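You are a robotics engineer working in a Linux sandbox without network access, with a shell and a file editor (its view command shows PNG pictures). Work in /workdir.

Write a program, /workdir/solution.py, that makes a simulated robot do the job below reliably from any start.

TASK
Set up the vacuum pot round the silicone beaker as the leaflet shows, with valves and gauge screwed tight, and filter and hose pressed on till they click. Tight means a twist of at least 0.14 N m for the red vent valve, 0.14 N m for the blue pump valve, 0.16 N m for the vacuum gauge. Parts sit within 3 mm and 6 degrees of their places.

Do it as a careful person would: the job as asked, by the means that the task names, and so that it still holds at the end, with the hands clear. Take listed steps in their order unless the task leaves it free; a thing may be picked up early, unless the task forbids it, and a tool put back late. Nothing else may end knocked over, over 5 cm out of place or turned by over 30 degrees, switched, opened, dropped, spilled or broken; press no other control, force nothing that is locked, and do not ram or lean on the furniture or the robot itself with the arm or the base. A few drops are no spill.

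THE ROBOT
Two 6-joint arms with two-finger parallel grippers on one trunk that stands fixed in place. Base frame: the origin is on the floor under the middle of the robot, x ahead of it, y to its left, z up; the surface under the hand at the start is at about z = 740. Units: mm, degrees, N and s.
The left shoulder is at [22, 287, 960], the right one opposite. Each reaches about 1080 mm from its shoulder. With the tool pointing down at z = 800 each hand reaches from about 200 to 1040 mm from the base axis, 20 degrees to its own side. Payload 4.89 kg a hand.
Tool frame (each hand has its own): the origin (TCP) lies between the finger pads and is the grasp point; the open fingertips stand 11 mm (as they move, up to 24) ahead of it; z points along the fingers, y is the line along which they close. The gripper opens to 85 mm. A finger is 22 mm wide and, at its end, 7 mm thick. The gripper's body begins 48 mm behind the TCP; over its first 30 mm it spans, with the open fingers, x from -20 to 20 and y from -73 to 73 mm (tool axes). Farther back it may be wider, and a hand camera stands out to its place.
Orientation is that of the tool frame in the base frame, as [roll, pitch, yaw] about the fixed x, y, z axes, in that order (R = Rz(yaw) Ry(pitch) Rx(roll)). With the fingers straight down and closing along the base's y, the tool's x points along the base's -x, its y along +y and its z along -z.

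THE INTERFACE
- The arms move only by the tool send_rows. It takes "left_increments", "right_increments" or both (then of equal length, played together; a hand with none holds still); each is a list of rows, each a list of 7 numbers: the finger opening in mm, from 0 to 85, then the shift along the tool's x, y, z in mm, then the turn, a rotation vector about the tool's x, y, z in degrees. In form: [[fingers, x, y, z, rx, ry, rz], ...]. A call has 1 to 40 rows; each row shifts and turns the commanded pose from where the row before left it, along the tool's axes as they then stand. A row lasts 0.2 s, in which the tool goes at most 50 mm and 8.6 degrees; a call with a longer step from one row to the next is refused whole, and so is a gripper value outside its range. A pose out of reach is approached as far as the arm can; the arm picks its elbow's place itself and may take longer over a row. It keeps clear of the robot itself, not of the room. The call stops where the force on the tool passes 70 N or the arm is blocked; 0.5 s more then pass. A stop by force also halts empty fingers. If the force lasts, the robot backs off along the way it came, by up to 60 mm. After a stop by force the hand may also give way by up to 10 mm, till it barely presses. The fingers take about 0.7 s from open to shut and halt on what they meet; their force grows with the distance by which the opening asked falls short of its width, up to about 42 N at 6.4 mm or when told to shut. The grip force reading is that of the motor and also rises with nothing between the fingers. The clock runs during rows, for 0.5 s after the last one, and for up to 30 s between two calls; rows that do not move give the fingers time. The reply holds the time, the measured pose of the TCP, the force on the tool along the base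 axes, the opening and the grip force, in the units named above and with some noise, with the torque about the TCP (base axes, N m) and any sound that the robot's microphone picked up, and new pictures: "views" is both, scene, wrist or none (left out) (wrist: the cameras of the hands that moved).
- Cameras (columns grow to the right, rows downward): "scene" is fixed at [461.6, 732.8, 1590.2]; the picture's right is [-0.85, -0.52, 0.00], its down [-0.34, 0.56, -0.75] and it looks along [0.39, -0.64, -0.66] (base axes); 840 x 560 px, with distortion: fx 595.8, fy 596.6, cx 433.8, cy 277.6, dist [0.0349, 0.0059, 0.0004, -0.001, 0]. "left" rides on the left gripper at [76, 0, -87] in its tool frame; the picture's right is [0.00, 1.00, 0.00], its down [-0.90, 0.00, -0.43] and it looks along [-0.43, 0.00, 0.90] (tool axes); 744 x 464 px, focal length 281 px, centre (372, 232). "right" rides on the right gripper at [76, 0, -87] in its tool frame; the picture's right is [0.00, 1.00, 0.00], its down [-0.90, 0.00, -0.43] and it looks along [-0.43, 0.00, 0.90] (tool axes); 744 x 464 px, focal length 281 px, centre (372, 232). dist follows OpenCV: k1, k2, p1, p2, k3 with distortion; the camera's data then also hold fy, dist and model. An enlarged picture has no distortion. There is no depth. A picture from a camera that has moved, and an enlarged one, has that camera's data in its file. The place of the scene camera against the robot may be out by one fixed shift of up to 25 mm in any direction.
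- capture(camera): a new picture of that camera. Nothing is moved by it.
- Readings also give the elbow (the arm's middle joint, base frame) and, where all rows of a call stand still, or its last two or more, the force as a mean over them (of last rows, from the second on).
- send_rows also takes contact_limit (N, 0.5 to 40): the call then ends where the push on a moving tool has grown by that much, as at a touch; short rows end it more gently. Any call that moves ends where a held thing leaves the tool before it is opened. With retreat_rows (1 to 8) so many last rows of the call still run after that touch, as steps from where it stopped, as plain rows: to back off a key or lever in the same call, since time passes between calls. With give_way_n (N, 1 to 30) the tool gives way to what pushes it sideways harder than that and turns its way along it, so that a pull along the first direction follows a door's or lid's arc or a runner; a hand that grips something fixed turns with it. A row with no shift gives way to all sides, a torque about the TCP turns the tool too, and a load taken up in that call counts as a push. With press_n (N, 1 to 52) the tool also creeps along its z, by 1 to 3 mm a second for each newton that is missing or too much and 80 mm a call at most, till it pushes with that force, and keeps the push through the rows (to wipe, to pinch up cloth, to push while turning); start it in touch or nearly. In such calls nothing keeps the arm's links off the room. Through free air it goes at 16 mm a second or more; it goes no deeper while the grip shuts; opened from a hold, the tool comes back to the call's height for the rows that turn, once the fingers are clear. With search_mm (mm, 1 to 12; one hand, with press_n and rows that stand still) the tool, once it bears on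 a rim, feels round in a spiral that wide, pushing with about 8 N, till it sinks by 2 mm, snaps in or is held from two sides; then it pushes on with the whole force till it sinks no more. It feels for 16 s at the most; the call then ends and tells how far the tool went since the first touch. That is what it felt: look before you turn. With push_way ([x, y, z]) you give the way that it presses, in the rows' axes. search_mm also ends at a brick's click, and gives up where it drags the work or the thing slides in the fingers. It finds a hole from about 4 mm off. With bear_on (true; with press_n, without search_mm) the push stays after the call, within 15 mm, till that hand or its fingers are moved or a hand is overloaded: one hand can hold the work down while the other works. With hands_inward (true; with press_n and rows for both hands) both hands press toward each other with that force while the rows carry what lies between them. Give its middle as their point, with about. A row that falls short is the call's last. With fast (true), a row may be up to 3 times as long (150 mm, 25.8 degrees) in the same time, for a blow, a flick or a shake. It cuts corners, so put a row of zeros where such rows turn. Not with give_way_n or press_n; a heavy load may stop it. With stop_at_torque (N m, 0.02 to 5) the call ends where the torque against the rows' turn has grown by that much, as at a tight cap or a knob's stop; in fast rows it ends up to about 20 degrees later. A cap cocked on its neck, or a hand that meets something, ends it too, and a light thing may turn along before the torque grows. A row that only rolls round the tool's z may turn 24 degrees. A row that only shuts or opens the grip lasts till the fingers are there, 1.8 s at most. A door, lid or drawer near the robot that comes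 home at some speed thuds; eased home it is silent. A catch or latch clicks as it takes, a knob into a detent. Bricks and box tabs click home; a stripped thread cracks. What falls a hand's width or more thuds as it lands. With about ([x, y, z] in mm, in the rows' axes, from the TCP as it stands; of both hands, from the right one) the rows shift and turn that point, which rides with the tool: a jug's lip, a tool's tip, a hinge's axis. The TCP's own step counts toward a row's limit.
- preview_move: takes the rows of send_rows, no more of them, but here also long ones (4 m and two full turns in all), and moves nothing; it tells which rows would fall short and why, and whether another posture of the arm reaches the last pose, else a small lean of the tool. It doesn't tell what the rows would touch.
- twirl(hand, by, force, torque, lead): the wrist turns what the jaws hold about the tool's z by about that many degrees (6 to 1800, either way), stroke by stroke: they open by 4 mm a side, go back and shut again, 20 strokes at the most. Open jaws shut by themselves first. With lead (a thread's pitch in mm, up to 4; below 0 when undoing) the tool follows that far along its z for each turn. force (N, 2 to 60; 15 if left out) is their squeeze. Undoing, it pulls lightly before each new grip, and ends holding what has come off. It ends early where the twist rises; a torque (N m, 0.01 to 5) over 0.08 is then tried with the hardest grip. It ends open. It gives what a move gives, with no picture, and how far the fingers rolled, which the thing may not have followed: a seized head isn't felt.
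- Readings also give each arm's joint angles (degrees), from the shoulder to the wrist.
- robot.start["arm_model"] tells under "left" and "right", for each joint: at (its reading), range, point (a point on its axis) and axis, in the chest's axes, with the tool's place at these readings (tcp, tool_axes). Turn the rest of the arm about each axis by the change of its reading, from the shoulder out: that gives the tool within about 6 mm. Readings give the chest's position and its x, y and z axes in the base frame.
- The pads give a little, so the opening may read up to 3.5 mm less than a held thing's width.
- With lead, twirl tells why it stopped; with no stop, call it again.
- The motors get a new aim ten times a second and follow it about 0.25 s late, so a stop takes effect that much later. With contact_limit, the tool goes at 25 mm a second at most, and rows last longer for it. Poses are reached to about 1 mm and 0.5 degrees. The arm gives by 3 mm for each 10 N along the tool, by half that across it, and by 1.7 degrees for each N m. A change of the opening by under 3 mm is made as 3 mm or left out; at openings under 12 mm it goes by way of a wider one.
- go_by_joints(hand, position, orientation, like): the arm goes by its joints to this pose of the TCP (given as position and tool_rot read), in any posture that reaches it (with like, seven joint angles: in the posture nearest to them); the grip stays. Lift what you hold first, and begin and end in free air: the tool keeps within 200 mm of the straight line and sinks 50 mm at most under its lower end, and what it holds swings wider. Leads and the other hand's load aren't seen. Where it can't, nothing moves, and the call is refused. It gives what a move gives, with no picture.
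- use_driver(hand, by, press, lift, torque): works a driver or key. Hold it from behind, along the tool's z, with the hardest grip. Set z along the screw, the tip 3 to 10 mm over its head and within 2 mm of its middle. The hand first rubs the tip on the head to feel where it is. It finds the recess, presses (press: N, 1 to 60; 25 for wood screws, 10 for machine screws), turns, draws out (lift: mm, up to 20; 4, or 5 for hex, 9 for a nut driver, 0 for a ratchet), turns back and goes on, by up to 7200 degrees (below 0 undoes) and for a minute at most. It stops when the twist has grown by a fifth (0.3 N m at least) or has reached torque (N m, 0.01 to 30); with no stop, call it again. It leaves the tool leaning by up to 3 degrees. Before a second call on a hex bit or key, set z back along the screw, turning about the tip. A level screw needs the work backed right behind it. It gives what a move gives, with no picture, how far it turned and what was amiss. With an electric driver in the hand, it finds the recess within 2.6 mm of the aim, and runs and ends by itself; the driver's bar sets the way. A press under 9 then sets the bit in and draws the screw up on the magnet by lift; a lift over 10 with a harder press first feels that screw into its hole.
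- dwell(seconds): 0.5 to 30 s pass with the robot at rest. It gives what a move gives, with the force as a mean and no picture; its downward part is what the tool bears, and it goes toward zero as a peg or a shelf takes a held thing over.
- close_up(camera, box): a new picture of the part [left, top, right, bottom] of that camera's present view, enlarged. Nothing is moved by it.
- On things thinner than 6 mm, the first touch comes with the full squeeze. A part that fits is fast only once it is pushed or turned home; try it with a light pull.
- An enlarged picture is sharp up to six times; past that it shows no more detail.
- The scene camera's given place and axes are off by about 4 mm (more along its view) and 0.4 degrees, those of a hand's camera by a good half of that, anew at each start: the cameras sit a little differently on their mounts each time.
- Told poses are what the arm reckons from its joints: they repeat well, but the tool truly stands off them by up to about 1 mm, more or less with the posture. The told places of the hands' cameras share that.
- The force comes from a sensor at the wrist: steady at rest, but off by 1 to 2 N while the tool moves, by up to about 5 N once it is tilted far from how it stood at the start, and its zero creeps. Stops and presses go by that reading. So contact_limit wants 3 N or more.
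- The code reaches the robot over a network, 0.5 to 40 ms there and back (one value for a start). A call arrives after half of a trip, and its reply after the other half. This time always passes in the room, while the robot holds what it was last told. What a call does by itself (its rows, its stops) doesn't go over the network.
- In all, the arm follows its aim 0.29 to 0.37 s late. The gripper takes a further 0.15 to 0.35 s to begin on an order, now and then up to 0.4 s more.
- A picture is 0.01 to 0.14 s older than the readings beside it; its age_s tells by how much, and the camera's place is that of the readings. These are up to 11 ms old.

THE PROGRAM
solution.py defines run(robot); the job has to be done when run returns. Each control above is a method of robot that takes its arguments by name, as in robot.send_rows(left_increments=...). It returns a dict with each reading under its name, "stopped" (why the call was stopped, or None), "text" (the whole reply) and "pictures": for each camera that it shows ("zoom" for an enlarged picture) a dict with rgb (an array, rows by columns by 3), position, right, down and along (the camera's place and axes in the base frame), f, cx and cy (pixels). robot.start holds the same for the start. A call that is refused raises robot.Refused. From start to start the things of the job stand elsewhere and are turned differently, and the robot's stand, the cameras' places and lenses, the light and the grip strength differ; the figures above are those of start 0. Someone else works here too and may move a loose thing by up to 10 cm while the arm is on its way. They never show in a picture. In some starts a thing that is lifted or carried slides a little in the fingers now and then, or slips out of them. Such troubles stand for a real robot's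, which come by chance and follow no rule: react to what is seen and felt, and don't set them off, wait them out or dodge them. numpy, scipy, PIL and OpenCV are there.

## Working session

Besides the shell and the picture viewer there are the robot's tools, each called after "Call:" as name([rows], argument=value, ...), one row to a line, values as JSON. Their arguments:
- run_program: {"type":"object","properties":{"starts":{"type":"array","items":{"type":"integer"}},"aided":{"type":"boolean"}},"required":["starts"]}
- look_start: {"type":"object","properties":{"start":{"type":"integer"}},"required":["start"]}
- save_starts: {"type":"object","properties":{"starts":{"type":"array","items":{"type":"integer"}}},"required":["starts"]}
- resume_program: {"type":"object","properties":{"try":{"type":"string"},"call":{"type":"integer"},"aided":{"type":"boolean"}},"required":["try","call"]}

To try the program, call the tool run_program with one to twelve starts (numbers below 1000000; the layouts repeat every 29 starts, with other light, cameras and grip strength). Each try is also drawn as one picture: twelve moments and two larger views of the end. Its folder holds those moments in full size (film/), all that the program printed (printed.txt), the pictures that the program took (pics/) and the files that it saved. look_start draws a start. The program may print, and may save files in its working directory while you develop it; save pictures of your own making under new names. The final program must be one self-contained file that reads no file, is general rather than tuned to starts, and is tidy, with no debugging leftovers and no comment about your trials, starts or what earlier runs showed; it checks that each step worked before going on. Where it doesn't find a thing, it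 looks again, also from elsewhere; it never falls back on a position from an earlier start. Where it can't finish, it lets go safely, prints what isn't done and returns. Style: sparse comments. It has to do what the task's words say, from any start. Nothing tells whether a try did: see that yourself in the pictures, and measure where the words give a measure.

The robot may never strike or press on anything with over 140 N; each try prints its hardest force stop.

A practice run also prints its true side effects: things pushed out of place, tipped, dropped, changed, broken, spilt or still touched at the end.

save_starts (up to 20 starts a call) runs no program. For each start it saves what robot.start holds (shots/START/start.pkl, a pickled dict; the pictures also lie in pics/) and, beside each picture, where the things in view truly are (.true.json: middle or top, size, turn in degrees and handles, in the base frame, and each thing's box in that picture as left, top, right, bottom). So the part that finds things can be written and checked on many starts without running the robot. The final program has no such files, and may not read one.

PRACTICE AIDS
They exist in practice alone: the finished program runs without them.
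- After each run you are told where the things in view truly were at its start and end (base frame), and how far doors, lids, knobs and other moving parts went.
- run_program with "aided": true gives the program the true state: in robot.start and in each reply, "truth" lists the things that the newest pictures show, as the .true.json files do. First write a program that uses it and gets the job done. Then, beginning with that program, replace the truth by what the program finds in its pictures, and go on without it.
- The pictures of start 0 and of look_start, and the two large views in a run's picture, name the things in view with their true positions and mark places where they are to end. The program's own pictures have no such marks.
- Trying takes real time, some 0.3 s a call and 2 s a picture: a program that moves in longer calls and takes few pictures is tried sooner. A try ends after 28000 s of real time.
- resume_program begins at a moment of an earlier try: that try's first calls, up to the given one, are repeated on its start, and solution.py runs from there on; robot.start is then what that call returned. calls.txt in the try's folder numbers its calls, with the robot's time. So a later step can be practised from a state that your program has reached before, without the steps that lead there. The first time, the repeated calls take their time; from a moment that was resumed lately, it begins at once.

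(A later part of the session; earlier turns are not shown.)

```bash
cd /workdir; wc -l src/*; cat src/a_geometry.py src/b_shapes.py src/c_arm.py
```

```text
   169 src/a_geometry.py
   138 src/b_shapes.py
   209 src/c_arm.py
   268 src/d_vision.py
   238 src/e_search.py
   145 src/f_scene.py
   331 src/g_plan.py
   609 src/h_job.py
  2107 total
"""Sets up the vacuum pot: beaker, gasket, lid, valves, gauge, filter and hose.

Units are mm, degrees, N and N m. Poses are 4 x 4 matrices in the base frame. A part's own
frame has its origin in the middle of its foot and its z along its axis.
"""
from contextlib import suppress
from dataclasses import dataclass, replace
from itertools import islice, product

import cv2
import numpy as np
from scipy.spatial import KDTree
from scipy.spatial.distance import cdist
from scipy.spatial.transform import Rotation

X, Y, Z = np.eye(3)
NO_SPHERES = np.zeros((0, 4))


class Trouble(Exception):
    """A step did not work."""
    weight = 2


class Moved(Trouble):
    """A thing has been found away from where it was."""
    weight = 1


class Lost(Trouble):
    """A thing doesn't show anywhere."""
    weight = 5


# ---------------------------------------------------------------- geometry

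def unit(v):
    return v / np.linalg.norm(v, axis=-1, keepdims=True)


def length(v):
    return float(np.linalg.norm(v))


def heading(angle):
    a = np.radians(angle)
    return np.stack([np.cos(a), np.sin(a), 0 * a], -1)


def azimuth(v):
    return np.degrees(np.arctan2(v[..., 1], v[..., 0]))


def wrap(angle):
    return (angle + 180) % 360 - 180


def angle_between(a, b):
    return np.degrees(np.arccos(np.clip(unit(a) @ unit(b), -1, 1)))


def turn(vector):
    return Rotation.from_rotvec(vector, degrees=True).as_matrix()


def turn_vector(R):
    return Rotation.from_matrix(R).as_rotvec(degrees=True)


def pose(R, point):
    T = np.zeros(np.broadcast_shapes(np.shape(R)[:-2], np.shape(point)[:-1]) + (4, 4))
    T[..., :3, :3], T[..., :3, 3], T[..., 3, 3] = R, point, 1
    return T


def upright(point, yaw=0.0):
    return pose(turn(np.multiply.outer(yaw, Z)), point)


def shifted(T, by):
    return pose(T[..., :3, :3], T[..., :3, 3] + by)


def backed(T, distance):
    return shifted(T, -distance * T[..., :3, 2])


def about(point, vector):
    R = turn(vector)
    return pose(R, point - R @ point)


def apply(T, points):
    return points @ T[:3, :3].T + T[:3, 3]


def leaning(towards, lean, camera_high=True):
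    """Tool orientation with the wrist leaning towards an azimuth."""
    out, sin, cos = heading(towards), np.sin(np.radians(lean)), np.cos(np.radians(lean))
    z = -out * sin - Z * cos
    x = (Z * sin - out * cos) * (1 if camera_high else -1)
    return np.c_[x, np.cross(z, x), z]


def between(A, B, step, swing, laps=0):
    """Poses from A to B; the turn about the vertical is made as such, so level things stay level."""
    qz, qw = Rotation.from_matrix(B[:3, :3] @ A[:3, :3].T).as_quat()[2:]
    yaw = wrap(2 * np.degrees(np.arctan2(qz, qw))) + 360 * laps
    rest = turn_vector(A[:3, :3].T @ turn(-yaw * Z) @ B[:3, :3])
    way = B[:3, 3] - A[:3, 3]
    rate = np.hypot(yaw, length(rest)) + abs(rest @ A[2, :3])
    count = int(np.ceil(max(1, length(way) / step, rate / swing)))
    t = np.arange(1, count + 1)[:, None] / count
    return pose(turn(t * yaw * Z) @ A[:3, :3] @ turn(t * rest), A[:3, 3] + t * way)


# ---------------------------------------------------------------- the hand's shape

def fingertip(opening):
    """How far the fingertips stand ahead of the TCP."""
    return np.sqrt(57.15 ** 2 - (opening / 2 - 6) ** 2) - 32.83


def hand_boxes(opening):
    """Low and high corners in the tool frame, for the half of the hand with y > 0."""
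    gap, tip = opening / 2, fingertip(opening)
    return np.array([
        [[-11, gap, tip - 38], [11, gap + 7, tip]],
        [[-11, gap, tip - 45], [11, gap + 14, tip - 7]],
        [[-15, gap, tip - 60], [15, gap + 31, tip - 44]],
        [[-19, 0, -58], [19, min(gap + 42, 78), min(tip - 58, -44)]],
        [[-21, 0, -100], [21, 75, -55]],
        [[-38, 0, -150], [38, 42, -100]],
        [[66, 0, -122], [100, 15, -89]],
        [[38, 0, -134], [75, 8, -108]],
        [[-58, 0, -128], [-32, 15, -88]]])


def corners(boxes):
    return np.stack([boxes[..., choice, [0, 1, 2]] for choice in product((0, 1), repeat=3)], -2)


def box_distance(points, low, high):
    x, y, z = (np.maximum(low[..., i] - points[..., i], points[..., i] - high[..., i]) for i in range(3))
    deepest = np.maximum(np.maximum(x, y), z)
    return np.where(deepest < 0, deepest, np.sqrt(np.maximum(x, 0) ** 2 + np.maximum(y, 0) ** 2 + np.maximum(z, 0) ** 2))


def hand_distance(points, opening):
    """Of points in the tool frame."""
    boxes, folded = np.float32(hand_boxes(opening)), np.float32([points[:, 0], abs(points[:, 1]), points[:, 2]]).T
    return box_distance(folded, boxes[:, :1], boxes[:, 1:]).min(0)


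def hands_gap(first, second):
    """The room between two hands, each given as pose and opening; more is asked far from the fingertips."""
    gaps = []
    for (A, opening_a), (B, opening_b) in ((first, second), (second, first)):
        low, high = hand_boxes(opening_a).transpose(1, 0, 2)
        half = np.vstack([low + (high - low) * share for share in product(np.linspace(0, 1, 5), repeat=3)])
        points = np.vstack([half, half * [1, -1, 1]])
        gaps.append(hand_distance(apply(np.linalg.inv(B) @ A, points), opening_b) - 0.06 * np.linalg.norm(points, axis=1))
    return np.min(gaps)


def segment_distance(points, a, b):
    d, v = (b - a)[:, :, None], np.swapaxes(points, -1, -2) - a[:, :, None]
    t = np.clip((v * d).sum(1) / (d * d).sum(1), 0, 1)
    return np.sqrt(((v - t[:, None] * d) ** 2).sum(1))


# ---------------------------------------------------------------- the parts' shapes

@dataclass
class Solid:
    """A cone's frustum from a to b, perhaps with a bore; paint names its colour, if it has a plain one."""
    a: np.ndarray
    b: np.ndarray
    ra: float
    rb: float
    paint: str = ""
    bore: float = 0.0
    rim: bool = True
    opaque: bool = True
    ball: float = 0.0  # radius of the spheres that stand for a wall with room on both sides

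    def circle(self, end, radius, count):
        axis = unit(self.b - self.a)
        first = unit(np.cross(axis, Y if abs(axis[1]) < 0.9 else X))
        return end + radius * heading(np.arange(count) * 360 / count)[:, :2] @ [first, np.cross(axis, first)]

    def hull_points(self):
        return np.vstack([self.circle(self.a, self.ra, 64), self.circle(self.b, self.rb, 64)])

    def spheres(self):
        outer, span = max(self.ra, self.rb), length(self.b - self.a)
        size = min(outer, max(span / 2, 3), 0.25 * outer + 1.5, 5 if self.bore else 10)
        found = []
        for t in np.linspace(min(size / span, 0.5), max(1 - size / span, 0.5), int(np.ceil(span / (1.5 * size)))):
            radius = self.ra + t * (self.rb - self.ra) - (self.ball or size)
            for r in np.arange(radius, self.bore - 0.01, -2.5 * size) if radius > self.bore else [max(radius, 0)]:
                found.append(self.circle(self.a + t * (self.b - self.a), r, int(4 * r / size) + 1))
        points = np.vstack(found)
        return np.c_[points, np.full(len(points), self.ball or size)]


def post(low, high, radius, paint="", top=None, at=0 * Z, **more):
    return Solid(at + low * Z, at + high * Z, radius, top or radius, paint, **more)


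def handle(side):
    bends = np.array([[83, -27, 72], [108, -26, 72], [114, -19, 72], [114, 19, 72], [108, 26, 72], [83, 27, 72]])
    return [Solid(a, b, 3.3, 3.3) for a, b in zip(bends * [side, 1, 1], bends[1:] * [side, 1, 1])]


def port(paint, at):
    return [post(15, 18.1, 14.9, paint, at=at), post(18.1, 25, 4.3, "brass", at=at)]


def valve(paint):
    return [post(0, 11.2, 9.9, "brass"), post(13.4, 35.2, 13.45, paint), post(35.2, 39.5, 8),
            post(39.5, 51.6, 4.5, "brass"), post(51.6, 54, 4.5, "brass", top=2.6)]


PORTS = {"red": -60 * X, "blue": 60 * X}
SHAPES = {
    "pot": [post(3, 100.5, 85, bore=83, rim=False, ball=2), post(100.5, 102, 88.5, bore=83), post(8, 17.5, 31, bore=25),
            *handle(1), *handle(-1)],
    "beaker": [post(0, 78.5, 23.5, top=27.1, bore=26.6, rim=False), post(78.5, 80, 28.5, bore=26.7),
               post(41.5, 42, 24, "blue", opaque=False)],
    "gasket": [post(0, 18, 96.5, "red", bore=91.3), post(7, 11, 91.3, bore=79.8)],
    "lid": [post(2, 15, 88.4, opaque=False), post(15, 35, 15.7), post(35, 42, 4.3, "brass"),
            *port("red", PORTS["red"]), *port("blue", PORTS["blue"])],
    "red valve": valve("red"),
    "blue valve": valve("blue"),
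    "gauge": [post(0, 11, 9.9, "brass"), post(18.8, 34, 23.2), post(34, 39, 23.5, bore=21.1)],
    "filter": [post(0, 16.3, 9.25, "red"), post(16.3, 20.2, 9.5, "bronze"), post(20.2, 36, 8.65, "bronze", top=7.35)],
    "coupler": [post(0, 15.7, 9.25, "blue"), post(15.7, 35.3, 9.3),
                Solid(np.array([9.3, 0, 27.5]), np.array([20, 0, 27.5]), 4.7, 4.7),
                Solid(np.array([20, 0, 27.5]), np.array([26, 0, 27.5]), 3.7, 3.7, "blue")],
}
GASKET_UNDER_LID = [post(0, 18, 96.5, "redder")]
# For each part in the leaflet's order: what it goes on, and where in that part's frame.
SEATS = {
    "beaker": ("pot", 8 * Z),
    "gasket": ("pot", 95 * Z),
    "lid": ("gasket", 11 * Z),
    "red valve": ("lid", PORTS["red"] + 17.6 * Z),
    "blue valve": ("lid", PORTS["blue"] + 17.6 * Z),
    "gauge": ("lid", 35 * Z),
    "filter": ("red valve", 39.7 * Z),
    "coupler": ("blue valve", 39.7 * Z),
}
LYING = ("red valve", "blue valve", "filter", "coupler")
# The angles of its axis from the vertical at which a part can come to rest when it doesn't stand.
TILTS = {"beaker": [86.4], "gauge": [54.7, 90, 178], **dict.fromkeys(LYING, [90])}
SPHERES = {name: np.vstack([solid.spheres() for solid in solids]) for name, solids in SHAPES.items()}


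def spheres_of(name, T):
    return np.c_[apply(T, SPHERES[name][:, :3]), SPHERES[name][:, 3]]


def height_of(name):
    return max(solid.b[2] for solid in SHAPES[name])


def radius_of(name):
    return max(solid.rb for solid in SHAPES[name])


def middle_of(name, T):
    return apply(T, height_of(name) / 2 * Z)


def points_round(name, T, margin):
    """The corners of a box round the part."""
    centres, radii = np.split(spheres_of(name, T), [3], 1)
    return corners(np.array([(centres - radii).min(0) - margin, (centres + radii).max(0) + margin]))


def distance_between(name, A, B):
    marks = np.array([0 * Z, height_of(name) * Z, 30 * X if name in ("pot", "lid", "coupler") else 0 * X])
    return np.linalg.norm(apply(A, marks) - apply(B, marks), axis=1).max()


def foot_height(name, R):
    """How high the part's origin is over the top that it rests on."""
    return -min((solid.hull_points() @ R[2]).min() for solid in SHAPES[name])


def laid(name, R, spot, mark):
    """The part resting in that orientation, with a mark on its axis over the spot."""
    return pose(R, spot - mark * R[:, 2] * [1, 1, 0] + foot_height(name, R) * Z)


def stands(T):
    return T[2, 2] > 0.9999


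def tumbled(name, T):
    return name not in LYING and not stands(T)


def resting(name, T):
    """The frame that a grasp follows: the part's own or, for a small one that lies, a level one."""
    return upright(T[:3, 3], azimuth(T[:3, 2])) if name in LYING and not stands(T) else T


# ---------------------------------------------------------------- arms

UPPER_ARM, FOREARM, WRIST_OFFSET, WRIST_LINK, HAND_LENGTH = 425.0, 392.0, 134.0, 100.0, 242.1
JOINT_LOW = np.array([-160, -80, 12, -55, 22, -171])
JOINT_HIGH = np.array([160, 105, 150, 255, 141, 171])


@dataclass
class Room:
    """What an arm has to keep clear of: the table top and spheres (x, y, z, radius)."""
    table: float
    spheres: np.ndarray


class Arm:
    def __init__(self, robot, name):
        self.robot, self.name = robot, name
        self.side = 1 if name == "left" else -1
        self.base = np.add(robot.start["chest position"], robot.start["arm_model"][name]["point"][0])
        self.reply = robot.start
        self.aim = self.pose
        self.opening = min(85.0, self.width)
        self.load = NO_SPHERES
        self.sounds = ""
        self.parking = pose(leaning(90 * self.side, 25), np.array([600, 520 * self.side, 1200]))

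    def reading(self, what):
        return np.asarray(self.reply[f"{self.name}_{what}"], float)

    @property
    def pose(self):
        return pose(Rotation.from_euler("xyz", self.reading("tool_rot"), degrees=True).as_matrix(),
                    self.reading("position"))

    @property
    def parked(self):
        return length((self.aim - self.parking)[:3] * [100, 100, 100, 1]) < 20

    @property
    def clicked(self):
        return "snap" in self.sounds or "click" in self.sounds

    @property
    def width(self):
        return float(self.reading("gripper_width"))

    def solve(self, T):
        """Joint angles, the points elbow to flange, and whether each pose is within reach."""
        x, z = T[:, :3, 0], T[:, :3, 2]
        wrist = T[:, :3, 3] - HAND_LENGTH * z - self.base
        radius = np.maximum(np.hypot(wrist[:, 0], wrist[:, 1]), WRIST_OFFSET)
        pan = azimuth(wrist) + self.side * np.degrees(np.arcsin(WRIST_OFFSET / radius))
        out, across = heading(pan), heading(pan + 90)
        link = unit(np.cross(z, across) + 1e-9)
        bend = wrist - WRIST_LINK * link
        far, high = (bend * out).sum(1), bend[:, 2]
        cosine = (far ** 2 + high ** 2 - UPPER_ARM ** 2 - FOREARM ** 2) / (2 * UPPER_ARM * FOREARM)
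        q3 = np.arccos(np.clip(cosine, -1, 1))
        q2 = np.arctan2(far, high) - np.arctan2(FOREARM * np.sin(q3), UPPER_ARM + FOREARM * np.cos(q3))
        droop = (np.arctan2((link * out).sum(1), link[:, 2]) + np.pi / 2) % (2 * np.pi) - np.pi / 2
        q5 = np.arccos(-self.side * (z * across).sum(1))
        q6 = self.side * np.arctan2((np.cross(link, x) * z).sum(1), -(link * x).sum(1))
        q = np.c_[-self.side * pan, np.degrees(np.c_[q2, q3, q2 + q3 + np.pi / 2 - droop, q5, q6])]
        elbow = UPPER_ARM * (np.sin(q2)[:, None] * out + np.cos(q2)[:, None] * Z)
        chain = np.stack([elbow, bend + self.side * WRIST_OFFSET * across, bend, wrist, wrist + 55 * z], 1)
        reachable = (radius > 300) & (q > JOINT_LOW).all(1) & (q < JOINT_HIGH).all(1)
        camera = T[:, :3, :3] @ [85, 0, -108] + T[:, :3, 3] - self.base
        reachable &= segment_distance(camera[:, None], chain[:, 0], chain[:, 1])[:, 0] > 85
        return q, chain + self.base, reachable

    def clearance(self, T, room, opening=None, load=NO_SPHERES, tips_to_table=0.0):
        """Least distance of arm, hand and load from the room at each pose; -inf out of reach."""
        _, chain, reachable = self.solve(T)
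        result = np.full(len(T), -np.inf)
        if not reachable.any():
            return result
        T, chain = T[reachable], chain[reachable]
        centres, radii = room.spheres[:, :3], room.spheres[:, 3]
        opening = self.width if opening is None else opening
        points = corners(hand_boxes(opening))
        heights = np.concatenate([points, points * [1, -1, 1]], 1) @ T[:, 2, :3].T + T[:, 2, 3] - room.table
        heights[:2] += tips_to_table * (heights[:2] > -3)
        gap = np.minimum(heights.min((0, 1)), chain[:, 1:, 2].min(1) - 65 - room.table)
        if len(load):
            gap = np.minimum(gap, (T[:, 2, :3] @ load[:, :3].T - load[:, 3]).min(1) + T[:, 2, 3] - room.table)
        for i, (tool, links) in enumerate(zip(T, chain)):
            if gap[i] < 0 or not len(radii):
                continue
            near = cdist(tool[None, :3, 3], centres)[0] - radii < 230
            tall = centres[:, 2] + radii > links[:, 2].min() - 110
            if near.any():
                local = (centres[near] - tool[:3, 3]) @ tool[:3, :3]
                apart = np.vstack([hand_distance(local, opening), cdist(load[:, :3], local) - load[:, 3:]])
                gap[i] = min(gap[i], (apart.min(0) - radii[near]).min())
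            if tall.any():
                gap[i] = min(gap[i], (segment_distance(centres[tall], links[:-1], links[1:]) - radii[tall] - 62).min())
        result[reachable] = gap
        return result

    def strain(self, T):
        """Grows as joints near their limits; inf out of reach."""
        q, _, reachable = self.solve(T)
        margin = np.minimum(q - JOINT_LOW, JOINT_HIGH - q)
        return np.where(reachable, ((1 - margin / 20).clip(0) ** 2).sum(1), np.inf)

    def follows(self, path):
        q, _, reachable = self.solve(path)
        return reachable[1:].all() and abs(np.diff(q, axis=0)).max(initial=0) < 40

    def send(self, rows, **options):
        rows = [[float(v) for v in row] for row in rows]
        self.reply = self.robot.send_rows(**{f"{self.name}_increments": rows}, **options)
        self.sounds += "".join(line for line in self.reply["text"].splitlines() if "heard" in line)
        return not self.reply["stopped"] and "out of reach" not in self.reply["text"]

    def play(self, path, **options):
        """Runs through the poses; tells whether it got to the last one."""
        for first in range(0, len(path), 40):
            poses, rows = [self.aim], []
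            for T in path[first:first + 40]:
                step = np.linalg.inv(poses[-1]) @ T
                shift, swing = step[:3, 3].round(1), turn_vector(step[:3, :3]).round(2)  # as the robot takes them
                poses.append(poses[-1] @ pose(turn(swing), shift))
                rows.append([self.opening, *shift, *swing])
            if not self.send(rows, **options):
                passed = np.concatenate([poses[:1]] + [between(A, B, 0.2, 0.2) for A, B in zip(poses, poses[1:])])
                misses = np.linalg.norm((passed - self.pose)[:, :3] * [40, 40, 40, 1], axis=(1, 2))
                on_line = misses.min() < 4 and "now the measured one" not in self.reply["text"]
                self.aim = passed[misses.argmin()] if on_line else self.pose
                return False
            self.aim = poses[-1]
        return True

    def line(self, goal, step=20.0, **options):
        return self.play(between(self.aim, goal, step, 8.0), **options)

    def rest(self, rows=2):
        self.send([[self.opening, 0, 0, 0, 0, 0, 0]] * rows)

    def settle(self):
        """Comes to rest in free air, and goes on from where the tool is measured to be."""
        self.rest()
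        self.aim = self.pose

    def grip(self, opening):
        self.opening = opening
        self.rest(1)
        return self.width

    def spheres(self, T):
        chain = np.vstack([self.solve(T[None])[1][0], T[:3, 3]])
        points = np.vstack([np.linspace(a, b, 5) for a, b in zip(chain, chain[1:])])
        return np.c_[points, np.full(len(points), 80)]

    def detours(self, start, goal, table, loaded):
        """Stops on the way from start to goal, the most direct first; a load is kept low."""
        def raised(T, height, inward=0):
            return shifted(T, max(0, table + height - T[2, 3]) * Z + inward * unit((self.base - T[:3, 3]) * [1, 1, 0]))

        way = (goal - start)[:3, 3] * [1, 1, 0]
        if length(way) < 60:
            yield []
        for height, short in product((60, 85, 115), (0, 110, 150, 200, 250)) if loaded else ():
            near = shifted(goal, -min(1, short / max(1, length(way))) * way)
            yield [raised(start, height), shifted(near, (table + height - near[2, 3]) * Z), raised(near, height)]
        for height, inward in product((190, 215, 240, 300, 140), (0, 50, 120)):
            yield [raised(start, height, inward), raised(goal, height, inward)]
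        rng = np.random.default_rng(0)
        for _ in range(200):
            height = rng.uniform(170, 300)
            middle = self.base + rng.uniform(450, 720) * heading(-self.side * rng.uniform(0, 35))
            middle[2] = table + height + 30
            yaw = rng.uniform(-180, 180)
            R = turn(yaw * Z) @ start[:3, :3] if loaded else leaning(yaw, 0)
            up, over = (shifted(raised(T, height, rng.uniform(0, 120)), rng.uniform(-70, 70) * Y) for T in (start, goal))
            yield [up, pose(R, middle), over]

    def route(self, start, goal, detours, room, opening, load, long_turns=True):
        """A clear path by the first of the detours that has one, or None."""
        ends = self.clearance(np.array([start, goal]), room, opening, load)
        if ends[1] == -np.inf:
            return None
        spare = (ends - 1.5).clip(-100)

        def leg(A, B, margin):
            for laps in (0, 1, -1) if long_turns else (0,):
                fine = between(A, B, 15, 5, laps)
                path = fine if len(load) else between(A, B, 45, 8.2, laps)
                if self.follows(np.concatenate([A[None], path])):
                    away = [np.linalg.norm(fine[:, :3, 3] - end[:3, 3], axis=1) for end in (start, goal)]
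                    need = np.minimum(margin, np.minimum(spare[0] + 0.15 * away[0], spare[1] + 0.15 * away[1]))
                    clear = ((self.clearance(fine[::step], room, opening, load) >= need[::step]).all() for step in (-7, 1))
                    return path if all(clear) else None
            return None

        for margin, stops in product((20, 8), detours):
            stops = [T for T, before in zip(stops, [start] + stops) if not np.allclose(T, before) and not np.allclose(T, goal)]
            if stops and not self.solve(np.array(stops))[2].all():
                continue
            legs = []
            for A, B in zip([start] + stops, stops + [goal]):
                legs.append(leg(A, B, margin))
                if legs[-1] is None:
                    break
            else:
                return np.concatenate(legs)
        return None
```

```bash
cd /workdir; cat src/d_vision.py src/e_search.py
```

```text
# ---------------------------------------------------------------- pictures

CAMERA_PLACE = np.array([76.0, 0, -87])
PAD_HALF, PAD_CORNER, PAD_THICK, PAD_LENGTH = 10.45, 3.5, 7.25, 37.5


def ramp(value, low, high):
    return np.clip((value - low) / (high - low), 0, 1)


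def chroma(rgb):
    log = np.log(rgb + 4)
    return log[..., [0, 2]] - log[..., [1]]


def wood_chroma(rgb):
    """The commonest of the picture's warmer colours."""
    colours = chroma(rgb[::8, ::8]).reshape(-1, 2)
    alike = np.linalg.norm((colours[:, None] - colours) / [0.04, 0.07], axis=2) < 1
    counts = alike.sum(1) * (colours[:, 1] < np.quantile(colours[:, 1], 0.6))
    return np.median(colours[alike[counts.argmax()]], 0)


def painted(paint, rgb, tint):
    """From 0 to 1, how well colours match a paint; tint is the table's chroma in this camera."""
    u, v = np.moveaxis(chroma(rgb) - tint, -1, 0)
    if paint == "red":
        return ramp(u + 0.25 * v, 0.25, 0.5)
    if paint == "redder":
        return u / 0.08
    if paint == "blue":
        return ramp(v - u, 0.6, 1.0)
    if paint == "brass":
        return ramp(-v, 0.25, 0.6) * ramp(u, -0.25, -0.1)
    if paint == "bronze":
        return ramp(u - v, 0.12, 0.3) * ramp(-u, -0.5, -0.35)
    if paint == "brown":
        return ramp(u, 0.06, 0.1)
    if paint == "pale":
        return ramp(v - u, 0.35, 0.6)
    return ramp(-np.hypot(u / 0.11, v / 0.2), -1.2, -0.8)


def frustum_blocks(solid, eye, points):
    """Which lines of sight from eye to points pass through the solid (all in its part's frame)."""
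    span = length(solid.b - solid.a)
    axis, start, way = (solid.b - solid.a) / span, eye - solid.a, points - eye
    s0, ds = start @ axis, way @ axis + 1e-9
    ends = np.sort([(0.2 - s0) / ds, (span - 0.2 - s0) / ds], 0).clip(0, 1)
    off, drift = start - s0 * axis, way - np.outer(ds, axis)
    nearest = (-(drift @ off) / ((drift ** 2).sum(1) + 1e-9)).clip(*ends)
    t = np.array([ends[0], ends[1], nearest])
    radius = np.linalg.norm(off + t[..., None] * drift, axis=-1)
    outer = solid.ra + (solid.rb - solid.ra) * (s0 + t * ds) / span
    bore = solid.bore + outer - solid.rb if solid.bore else -1
    return (ends[1] > ends[0]) & (radius < outer - 0.4).any(0) & (radius > bore + 0.4).any(0)


class View:
    """A hand camera's picture, with the hand as it stood."""

    def __init__(self, picture, tool, opening, mount_error, tint):
        self.rgb = np.asarray(picture["rgb"], np.float32)
        self.tool, self.opening, self.tint, self.blurred = tool, opening, tint, {}
        correction = tool @ mount_error @ np.linalg.inv(tool)
        self.eye = apply(correction, np.asarray(picture["position"], float))
        self.axes = np.array([picture["right"], picture["down"], picture["along"]]) @ correction[:3, :3].T
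        self.focal, self.centre = picture["f"], np.array([picture["cx"], picture["cy"]]) - 0.5
        self.size = np.array(self.rgb.shape[1::-1])

    def depth(self, points):
        return np.maximum((points - self.eye) @ self.axes[2], 1.0)

    def project(self, points):
        return self.centre + self.focal * ((points - self.eye) @ self.axes[:2].T) / self.depth(points)[..., None]

    def colours(self, pixels, blur=0.5):
        level = round(np.log(blur) / np.log(1.4))
        if level not in self.blurred:
            self.blurred[level] = cv2.GaussianBlur(self.rgb, (0, 0), 1.4 ** level)
        u, v = np.moveaxis(np.float32(pixels).clip(-10, 1e4), -1, 0)
        return cv2.remap(self.blurred[level], u, v, cv2.INTER_LINEAR, borderMode=cv2.BORDER_REPLICATE)

    def hand_mask(self):
        mask = np.zeros(self.rgb.shape[:2], np.uint8)
        for box, side in product(corners(hand_boxes(self.opening)[:5] + [[-1] * 3, [1] * 3]), (1, -1)):
            pixels = self.project(apply(self.tool, box * [1, side, 1])).clip(-2e4, 2e4)
            cv2.fillConvexPoly(mask, cv2.convexHull(np.int32(pixels)), 1)
        return mask

    def sees(self, points, things=(), hand=True):
        """Which points lie in the picture, hidden neither by the hand nor by the (solids, pose) things."""
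        pixels = self.project(points)
        seen = (pixels > 2).all(1) & (pixels < self.size - 3).all(1)
        if hand:
            to_tool = np.linalg.inv(self.tool)
            eye = apply(to_tool, self.eye)
            way = apply(to_tool, points) - eye + 1e-9
            for (low, high), side in product(hand_boxes(self.opening)[:5], (1, -1)):
                t = np.sort([(corner * [1, side, 1] - eye) / way for corner in (low - 0.7, high + 0.7)], 0)
                seen &= t[0].max(1).clip(0) > t[1].min(1).clip(None, 1)
        for solids, T in things:
            inverse = np.linalg.inv(T)
            eye, local = apply(inverse, self.eye), apply(inverse, points)
            for solid in solids:
                if solid.opaque:
                    seen &= ~frustum_blocks(solid, eye, local)
        return seen


def hull_edge(view, points, spacing):
    """Points along the outline of a convex body, and their outward normals in the picture."""
    pixels = view.project(points)
    order = cv2.convexHull(np.float32(pixels), returnPoints=False)[:, 0]
    order = np.r_[order, order[0]]
    sides = np.diff(pixels[order], axis=0)
    run = np.r_[0, np.cumsum(np.linalg.norm(sides, axis=1))]
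    count = int(np.clip(run[-1] * view.depth(points).mean() / view.focal / spacing, 12, 160))
    at = (np.arange(count) + 0.5) * run[-1] / count
    k = np.searchsorted(run, at) - 1
    t = ((at - run[k]) / (run[k + 1] - run[k]))[:, None]
    return points[order[k]] * (1 - t) + points[order[k + 1]] * t, unit(sides[k])[:, ::-1] * [1, -1]


def outline(view, solids, T, others=(), hand=True):
    """The visible edges of a part: points, outward normals and the paint within."""
    edges = []
    for solid in solids:
        spacing = 1.0 + solid.rb / 40
        edges.append((*hull_edge(view, apply(T, solid.hull_points()), spacing), solid.paint))
        if solid.bore and solid.rim:
            for radius in (solid.bore, solid.rb):
                edges.append((*hull_edge(view, apply(T, solid.circle(solid.b, radius, 128)), spacing), ""))
    points, normals = (np.vstack([edge[k] for edge in edges]) for k in (0, 1))
    paints = np.concatenate([[edge[2]] * len(edge[0]) for edge in edges])
    seen = view.sees(points, [(solids, T), *others], hand)
    return points[seen], normals[seen], paints[seen]


def edge_strengths(view, points, normals, paints, step):
    """How much each point looks like its edge, at 41 offsets of step mm along its normal."""
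    scale = step * view.focal / view.depth(points)
    offsets = np.arange(-22, 23)[:, None] * (scale[:, None] * normals)[:, None]
    strip = view.colours(view.project(points)[:, None] + offsets, max(0.5, 0.5 * np.median(scale)))
    inner, outer = (strip[:, :-4] + strip[:, 1:-3]) / 2, (strip[:, 3:-1] + strip[:, 4:]) / 2
    contrast = np.linalg.norm(inner - outer, axis=2) / (np.linalg.norm(inner + outer, axis=2) / 2 + 30)
    strength = contrast / (contrast + 0.15)
    for paint in set(paints) - {""}:
        rows = paints == paint
        change = painted(paint, strip[rows, :-4], view.tint) - painted(paint, strip[rows, 4:], view.tint)
        strength[rows] *= 0.2 + 1.3 * change.clip(0, 1)
    return strength


@dataclass
class Fit:
    pose: np.ndarray
    score: float = 0.0


def best(fits):
    return max(fits, key=lambda fit: fit.score, default=Fit(np.eye(4)))


def fit_edges(views, edges_of, T, pivot, spread, frame=np.eye(3)):
    """Moves a part onto the pictures' edges; spread: its freedom along and about the frame's axes."""
    spread = np.asarray(spread, float)
    total, rng = np.zeros(6), np.random.default_rng(0)
    pixel = min(float(view.depth(pivot)) / view.focal for view in views)

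    def moved():
        return shifted(about(pivot, frame @ (total * spread)[3:]) @ T, frame @ (total * spread)[:3])

    for stage in range(5):
        centre, slopes, edges = pivot + frame @ (total * spread)[:3], [], []
        for view in views:
            points, normals, paints = edges_of(view, moved())
            if len(points):
                moves = [0 * points + axis for axis in frame.T] + [np.radians(np.cross(axis, points - centre)) for axis in frame.T]
                across = [((view.project(points + 0.1 * move) - view.project(points)) * normals).sum(1) for move in moves]
                slopes.append(10 * np.transpose(across) * spread * view.depth(points)[:, None] / view.focal)
                edges.append((view, points, normals, paints))
        if sum(map(len, slopes)) < 25:
            return Fit(T)
        slope, finest = np.vstack(slopes), max(0.1, 0.4 * pixel)
        widest = max(finest, 0.11 * abs(slope).max())
        step = (widest, np.sqrt(widest * finest), finest, finest, max(0.3, 0.6 * pixel))[stage]
        strength = np.vstack([edge_strengths(*edge, step) for edge in edges])
        if stage == 4:
            return Fit(moved(), float(strength[:, 19:22].max(1).mean()) * min(1, len(strength) / 80))
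        total += search_shift(strength, slope / step, total, rng) if stage < 2 else refine_shift(strength, slope / step, total, step)


def search_shift(strength, slope, total, rng):
    rows, change = np.arange(len(slope)), np.zeros(6)
    width = np.minimum(1.0, (10 if total.any() else 20) / (abs(slope).max(0) + 1e-9))
    for _ in range(6):
        trials = change + width * rng.standard_normal((400, 6))
        at = (trials @ slope.T + 20).clip(0, 39.999)
        low = at.astype(int)
        quality = (strength[rows, low] * (1 + low - at) + strength[rows, low + 1] * (at - low)).mean(1)
        elite = trials[np.argsort(0.01 * ((trials + total) ** 2).sum(1) - quality)[:12]]
        change, width = elite[0], 0.5 * width + 0.25 * elite.std(0)
    return change


def refine_shift(strength, slope, total, step):
    rows, change = np.arange(len(slope)), np.zeros(6)
    for window in (4.0, 3.0, 2.0, 2.0):
        pull = np.exp(-0.5 * ((np.arange(41) - 20 - (slope @ change)[:, None]) / window) ** 2)
        peak = (strength * pull)[:, 1:-1].argmax(1) + 1
        for _ in range(2):
            peak = (peak + strength[rows[:, None], peak[:, None] + [-1, 0, 1]].argmax(1) - 1).clip(1, 39)
        before, top, after = (strength[rows, peak + k] for k in (-1, 0, 1))
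        found = peak - 20 + ((after - before) / (4 * top - 2 * before - 2 * after).clip(1e-6)).clip(-1, 1)
        weight = (top * step / 0.6) ** 2 / (1 + ((found - slope @ change) / window) ** 2) ** 2
        change = np.linalg.solve((slope.T * weight) @ slope + np.eye(6), (slope.T * weight) @ found - total)
    return change


def fit_solids(views, solids, T, spread, frame=np.eye(3), others=(), pivot=None):
    pivot = apply(T, np.mean([solid.b for solid in solids], 0)) if pivot is None else pivot
    return fit_edges(views, lambda view, at: outline(view, solids, at, others), T, pivot, spread, frame)


def pad_edges(view, T):
    """The outline of both finger pads."""
    gap, tip = view.opening / 2, fingertip(view.opening)
    arc = PAD_CORNER * heading(np.linspace(0, 90, 8))[:, :2] + [PAD_HALF - PAD_CORNER, tip - PAD_CORNER]
    profile = np.vstack([arc, [[PAD_HALF, tip - PAD_LENGTH]]])
    edges = []
    for side in (1, -1):
        pad = np.array([[mirror * x, side * y, z] for x, z in profile for mirror in (1, -1) for y in (gap, gap + PAD_THICK)])
        points, normals = hull_edge(view, apply(T, pad), 0.5)
        x, _, z = apply(np.linalg.inv(T), points).T
        free = (z > tip - PAD_LENGTH + 0.1) | (x < 0.1 - PAD_HALF)
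        edges.append((points[free], normals[free]))
    points, normals = (np.vstack([edge[k] for edge in edges]) for k in (0, 1))
    return points, normals, np.full(len(points), "")


class Camera:
    def __init__(self, arm):
        self.arm, self.mount_error, self.tint, self.calibrated = arm, np.eye(4), None, False
        self.first = arm.robot.start["pictures"][arm.name], arm.pose

    def look(self, points=None):
        """A new picture, enlarged on these points."""
        first = View(*self.first, 0, self.mount_error, None)
        corner, size = np.zeros(2), first.size
        if points is not None:
            pixels = first.project(apply(first.tool @ np.linalg.inv(self.arm.pose), points)).clip(0, size)
            size = size * np.clip(((np.ptp(pixels, axis=0) + 16) / size).max(), 1 / 6, 1)
            corner = ((pixels.min(0) + pixels.max(0) - size) / 2).clip(0, first.size - size)
        reply = self.arm.robot.close_up(camera=self.arm.name, box=[int(v) for v in (*corner, *(corner + size))])
        return View(reply["pictures"]["zoom"], self.arm.pose, self.arm.width, self.mount_error, self.tint)

    def calibrate(self):
        """Takes the table's tint and the camera's place on the hand; the open hand has to look down on the table."""
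        self.tint = wood_chroma(self.look().rgb[20:300, 210:530])
        pads = corners(hand_boxes(self.arm.width)[0] + [[-3] * 3, [3] * 3])
        view = self.look(apply(self.arm.pose, np.vstack([pads, pads * [1, -1, 1]])))
        fit = best(fit_edges([view], pad_edges, shifted(view.tool, start), view.eye + start, [5, 5, 5, 0.3, 0.3, 0.3])
                   for start in 2.5 * np.array(list(product((-1, 1), repeat=3))))
        if fit.score > 0.45:
            self.mount_error, self.calibrated = np.linalg.inv(fit.pose) @ view.tool, True


# ---------------------------------------------------------------- finding things

CELL = 2.0
GRID = np.stack(np.meshgrid(np.arange(430, 1170, CELL), np.arange(-400, 620, CELL), 0.0, indexing="ij"), -1)[:, :, 0]
CLEAR, SURE, LIKELY = 0.55, 0.45, 0.33
MARKS = {"gasket": "red", "red valve": "red", "blue valve": "blue", "filter": "red", "coupler": "blue"}


def disc(radius):
    return cv2.getStructuringElement(cv2.MORPH_ELLIPSE, (2 * round(radius / CELL) + 1,) * 2)


def distances_from(point):
    return np.linalg.norm(GRID[..., :2] - point[:2], axis=2)


def points_of(cells, height):
    return GRID[::2, ::2][cells[::2, ::2]] + height * Z


def mean_within(values, radius):
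    return cv2.filter2D(np.float32(values), -1, np.float32(disc(radius) / disc(radius).sum()))


def from_above(view, height, mask=None):
    """The picture laid on the level plane at that height, and where the mask leaves it free."""
    pixels = np.float32(view.project(GRID + height * Z)).clip(-10, 1e4)
    free = cv2.remap(1 - (view.hand_mask() if mask is None else mask), pixels[..., 0], pixels[..., 1], cv2.INTER_NEAREST)
    scale = CELL * view.focal / max(view.eye[2] - height, 50)
    return view.colours(pixels, max(0.5, 0.4 * scale)), cv2.erode(free, disc(4)) > 0


def top_view(view, height, things):
    """Where the level at that height shows, past hand and things, and where it is bare wood."""
    mask = view.hand_mask()
    for solids, T in things:
        for solid in solids:
            cv2.fillConvexPoly(mask, cv2.convexHull(np.int32(view.project(apply(T, solid.hull_points())).clip(-2e4, 2e4))), 1)
    rgb, seen = from_above(view, height, mask)
    wood, light = seen & (painted("wood", rgb, view.tint) > 0.5), rgb.sum(2)
    wood &= mean_within(np.where(wood, painted("brown", rgb, view.tint), seen), 6) < 0.5
    return seen, wood & (light > 0.2 * np.median(light[wood]) if wood.any() else False)


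def edge_field(rgb, seen):
    """Edges as complex numbers of size up to 1, at twice the angle of their normal from the first axis."""
    log = np.log(rgb + 15)
    doubled = ((cv2.Sobel(log, -1, 0, 1) + 1j * cv2.Sobel(log, -1, 1, 0)) ** 2).sum(2)
    return doubled * seen / (abs(doubled) + 0.25)


def ring_map(view, radius, height):
    """How well a level circle round each cell follows the picture's edges."""
    rgb, seen = from_above(view, height)
    doubled = edge_field(rgb, seen)
    steps = np.arange(-round(radius / CELL) - 4, round(radius / CELL) + 5)
    offset = steps[:, None] + 1j * steps
    band = np.exp(-0.5 * (abs(offset) - radius / CELL) ** 2)
    band /= band.sum()
    kernel = band * np.exp(2j * np.angle(offset))

    def spread(values, weights):
        return cv2.filter2D(np.float32(values), -1, np.float32(weights), borderType=cv2.BORDER_CONSTANT)

    return (spread(doubled.real, kernel.real) + spread(doubled.imag, kernel.imag)) / spread(seen, band).clip(0.7)


def paint_map(view, paint, height):
    rgb, seen = from_above(view, height)
    return painted(paint, rgb, view.tint) * seen


def peaks(values, height, least, count, apart=20):
    values, found = values.copy(), []
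    while len(found) < count and values.max() > least:
        point = GRID[np.unravel_index(values.argmax(), values.shape)]
        values[distances_from(point) < apart] = 0
        found.append(point + height * Z)
    return found


def patches(view, paint, radius, height, allowed):
    paint = paint_map(view, paint, height)
    return peaks((mean_within(paint, 0.85 * radius) - mean_within(paint, 2.2 * radius)) * allowed, height, 0.35, 14)


def guesses_of(view, name, level, allowed):
    """Groups of poses, one for each place where the part may rest on that level."""
    if name in LYING:
        yield from lying_guesses(view, name, level, allowed)
    yield from standing_guesses(view, name, level, allowed)


def lying_guesses(view, name, level, allowed):
    body = next(solid for solid in SHAPES[name] if solid.paint == MARKS[name])
    for point in patches(view, body.paint, body.rb, level + radius_of(name), allowed):
        yield [laid(name, turn(towards * Z) @ turn(90 * Y) @ turn(roll * Z), point - radius_of(name) * Z, (body.a + body.b)[2] / 2)
               for towards in range(0, 360, 15) for roll in ((90, -90) if name == "coupler" else (0,))]


def standing_guesses(view, name, level, allowed):
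    widest = max(SHAPES[name], key=lambda solid: solid.rb)
    values = ring_map(view, (widest.rb + (widest.bore or widest.rb)) / 2, level + widest.b[2]) * allowed
    if name in MARKS:
        values *= cv2.dilate(mean_within(paint_map(view, MARKS[name], level + widest.b[2]), 4), disc(min(widest.rb + 16, 100)))
    if name == "beaker":
        values *= ramp(mean_within(paint_map(view, "pale", level + widest.b[2]), 22), 0.15, 0.5)
    yaws = {"pot": range(0, 180, 4), "lid": range(0, 360, 4), "coupler": range(0, 360, 20)}.get(name, [0])
    for point in peaks(values, level + widest.b[2], 0.25 if name in LYING else 0.4, 4):
        yield [upright(point - widest.b[2] * Z, yaw) for yaw in yaws]


def new_edges(view, things):
    """The picture's edge field as two channels, without the hand's edges and those of the things."""
    mask = view.hand_mask()
    for solids, T in things:
        for u, v in view.project(outline(view, solids, T)[0]):
            cv2.circle(mask, (round(u), round(v)), 1, 1, -1)
    field = edge_field(cv2.GaussianBlur(view.rgb, (0, 0), 0.6), 1 - mask)
    return cv2.GaussianBlur(np.float32(np.dstack([field.real, field.imag])), (0, 0), 1.2)


def shares(view, points):
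    """Weights by which edges that crowd together in the picture count once."""
    places = view.project(points) * view.depth(points)[:, None] / view.focal
    return 1 / np.exp(-((places[:, None] - places) ** 2).sum(2) / 18).sum(1)


def edge_match(view, field, solids, T, shifts):
    """How well the outline follows the edge field, for each shift from T."""
    points, normals, _ = outline(view, solids, T, hand=False)
    if not len(points):
        return np.zeros(len(shifts))
    run = np.cumsum(shares(view, points))
    chosen = np.searchsorted(run, run[-1] * np.arange(0.5, 48) / 48)
    x, y, z = np.float32(view.axes @ shifts.T)[..., None] + np.float32(view.axes @ (points[chosen] - view.eye).T)[:, None]
    u, v = (float(view.focal) * each / z + float(centre) for each, centre in zip((x, y), view.centre))
    return np.tensordot(cv2.remap(field, u, v, cv2.INTER_LINEAR), np.float32(heading(2 * azimuth(normals[chosen, ::-1]))[:, :2]))


def tumbled_guesses(views, name, spots, things):
    """Poses at any tilt with the lowest point as high as one of the spots; those that follow the edges best come first."""
    fields, found = [new_edges(view, things) for view in views], []
    solids, centre = [solid for solid in SHAPES[name] if not solid.a[:2].any()], spots.mean(0)
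    step, most = (7, 78) if radius_of(name) > 80 else (12, 100 if name == "beaker" else 181)
    for tilt in range(0, most, step):
        for towards in np.linspace(0, 360, 1 + int(360 * np.sin(np.radians(tilt)) / step), endpoint=False):
            T = laid(name, turn(tilt * heading(towards + 90)), centre, height_of(name) / 2)
            match = sum(edge_match(view, field, solids, T, spots - centre) for view, field in zip(views, fields))
            for _ in range(4):
                spot = spots[match.argmax()]
                found.append(Fit(shifted(T, spot - centre), match.max()))
                match[np.linalg.norm(spots - spot, axis=1) < 30] = -np.inf
    return [fit.pose for fit in sorted(found, key=lambda fit: -fit.score)]


def fit_resting(views, name, T, others=(), shift=4.0, rise=0.5):
    """Fits a part with the freedom that its way of resting leaves it."""
    if tumbled(name, T):
        return fit_freely(views, name, T, others, shift)
    if stands(T):
        spread, frame = [shift, shift, rise, 0, 0, {"pot": 3, "lid": 3, "coupler": 10}.get(name, 0)], np.eye(3)
    else:
        spread, frame = [shift, shift, rise, 12 * (name == "coupler"), 1, 8], turn(azimuth(T[:3, 2]) * Z)
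    return fit_solids(views, SHAPES[name], T, spread, frame, others, middle_of(name, T))


def fit_freely(views, name, T, others, shift=4.0):
    swing = np.degrees(shift / radius_of(name))
    spread = [shift, shift, shift, swing, swing, swing * (name == "lid")]
    return fit_solids(views, SHAPES[name], T, spread, T[:3, :3], others, middle_of(name, T))


def fit_tumbled(views, name, T, others):
    """Fits for a part at any tilt and standing; standing is favoured if it does about as well."""
    if name == "lid":
        T = max(T @ upright(0 * Z, np.arange(0, 360, 4)), key=lambda at: sum(rough_score(view, name, at) for view in views))
    fit = fit_freely(views, name, fit_freely(views, name, T, others).pose, others, shift=2)
    top = apply(fit.pose, height_of(name) * Z)
    level = fit_resting(views, name, upright(top - height_of(name) * Z, azimuth(fit.pose[:3, 0])), others, rise=2)
    return [Fit(at, even_score(views, name, at, others) + 0.01 * stands(at)) for at in (fit.pose, level.pose)]


def even_score(views, name, T, others):
    total, weight = 0.0, 0.0
    for view in views:
        points, normals, paints = outline(view, SHAPES[name], T, others)
        if len(points):
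            strengths = edge_strengths(view, points, normals, paints, max(0.3, 0.6 * view.depth(T[:3, 3]) / view.focal))
            total, weight = total + shares(view, points) @ strengths[:, 19:22].max(1), weight + shares(view, points).sum()
    return total / max(weight, 30)


def rough_score(view, name, T):
    points, normals, paints = outline(view, SHAPES[name], T)
    return edge_strengths(view, points, normals, paints, 1.2)[:, 19:22].max(1).mean() if len(points) > 30 else 0


def best_guess(view, name, guesses, others=()):
    def fitted(T):
        fit = fit_resting([view], name, T, others)
        shown = view.sees(spheres_of(name, fit.pose)[:, :3], others if name in LYING else ()).mean()
        return Fit(fit.pose, fit.score * min(1, shown / (0.7 if radius_of(name) > 80 else 1)))

    return best(map(fitted, sorted(guesses, key=lambda T: rough_score(view, name, T))[-3:]))


def table_height(camera, view):
    """From the size in which the gasket shows; None if it doesn't."""
    found = [(ring_map(view, 96, height) + ring_map(view, 80, height), height) for height in range(780, 1000, 12)]
    values, height = max(found, key=lambda each: each[0].max())
    for point in peaks(values, height - 9, 0.5, 1):
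        fit = fit_resting([camera.look(points_round("gasket", upright(point), 15))], "gasket", upright(point), rise=15)
        if fit.score > LIKELY:
            return fit.pose[2, 3]
    return None


def large_and_small(busy):
    """Splits a map of what isn't bare table into its large and its small things."""
    busy = cv2.morphologyEx(np.uint8(busy), cv2.MORPH_OPEN, disc(2))
    large, medium = (cv2.morphologyEx(cv2.morphologyEx(busy, cv2.MORPH_CLOSE, disc(gaps)), cv2.MORPH_OPEN, disc(size))
                     for gaps, size in ((6, 36), (14, 26)))
    large |= medium & cv2.dilate(large, disc(80))
    return large, busy > cv2.dilate(large, disc(8))


def walls_round(large, table, behind):
    """Spheres along the outlines of the large things that lie behind a given x."""
    tall = [NO_SPHERES]
    for setback, heights in ((24, (20, 60, 110)), (60, (160, 205, 250))):
        inner = cv2.erode(large, disc(setback))
        for contour in cv2.findContours(inner, cv2.RETR_LIST, cv2.CHAIN_APPROX_NONE)[0]:
            points = GRID[contour[::12, 0, 1], contour[::12, 0, 0]]
            tall += [[[x, y, table + height, 26]] for x, y, _ in points if x > behind for height in heights]
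    return np.vstack(tall)
```

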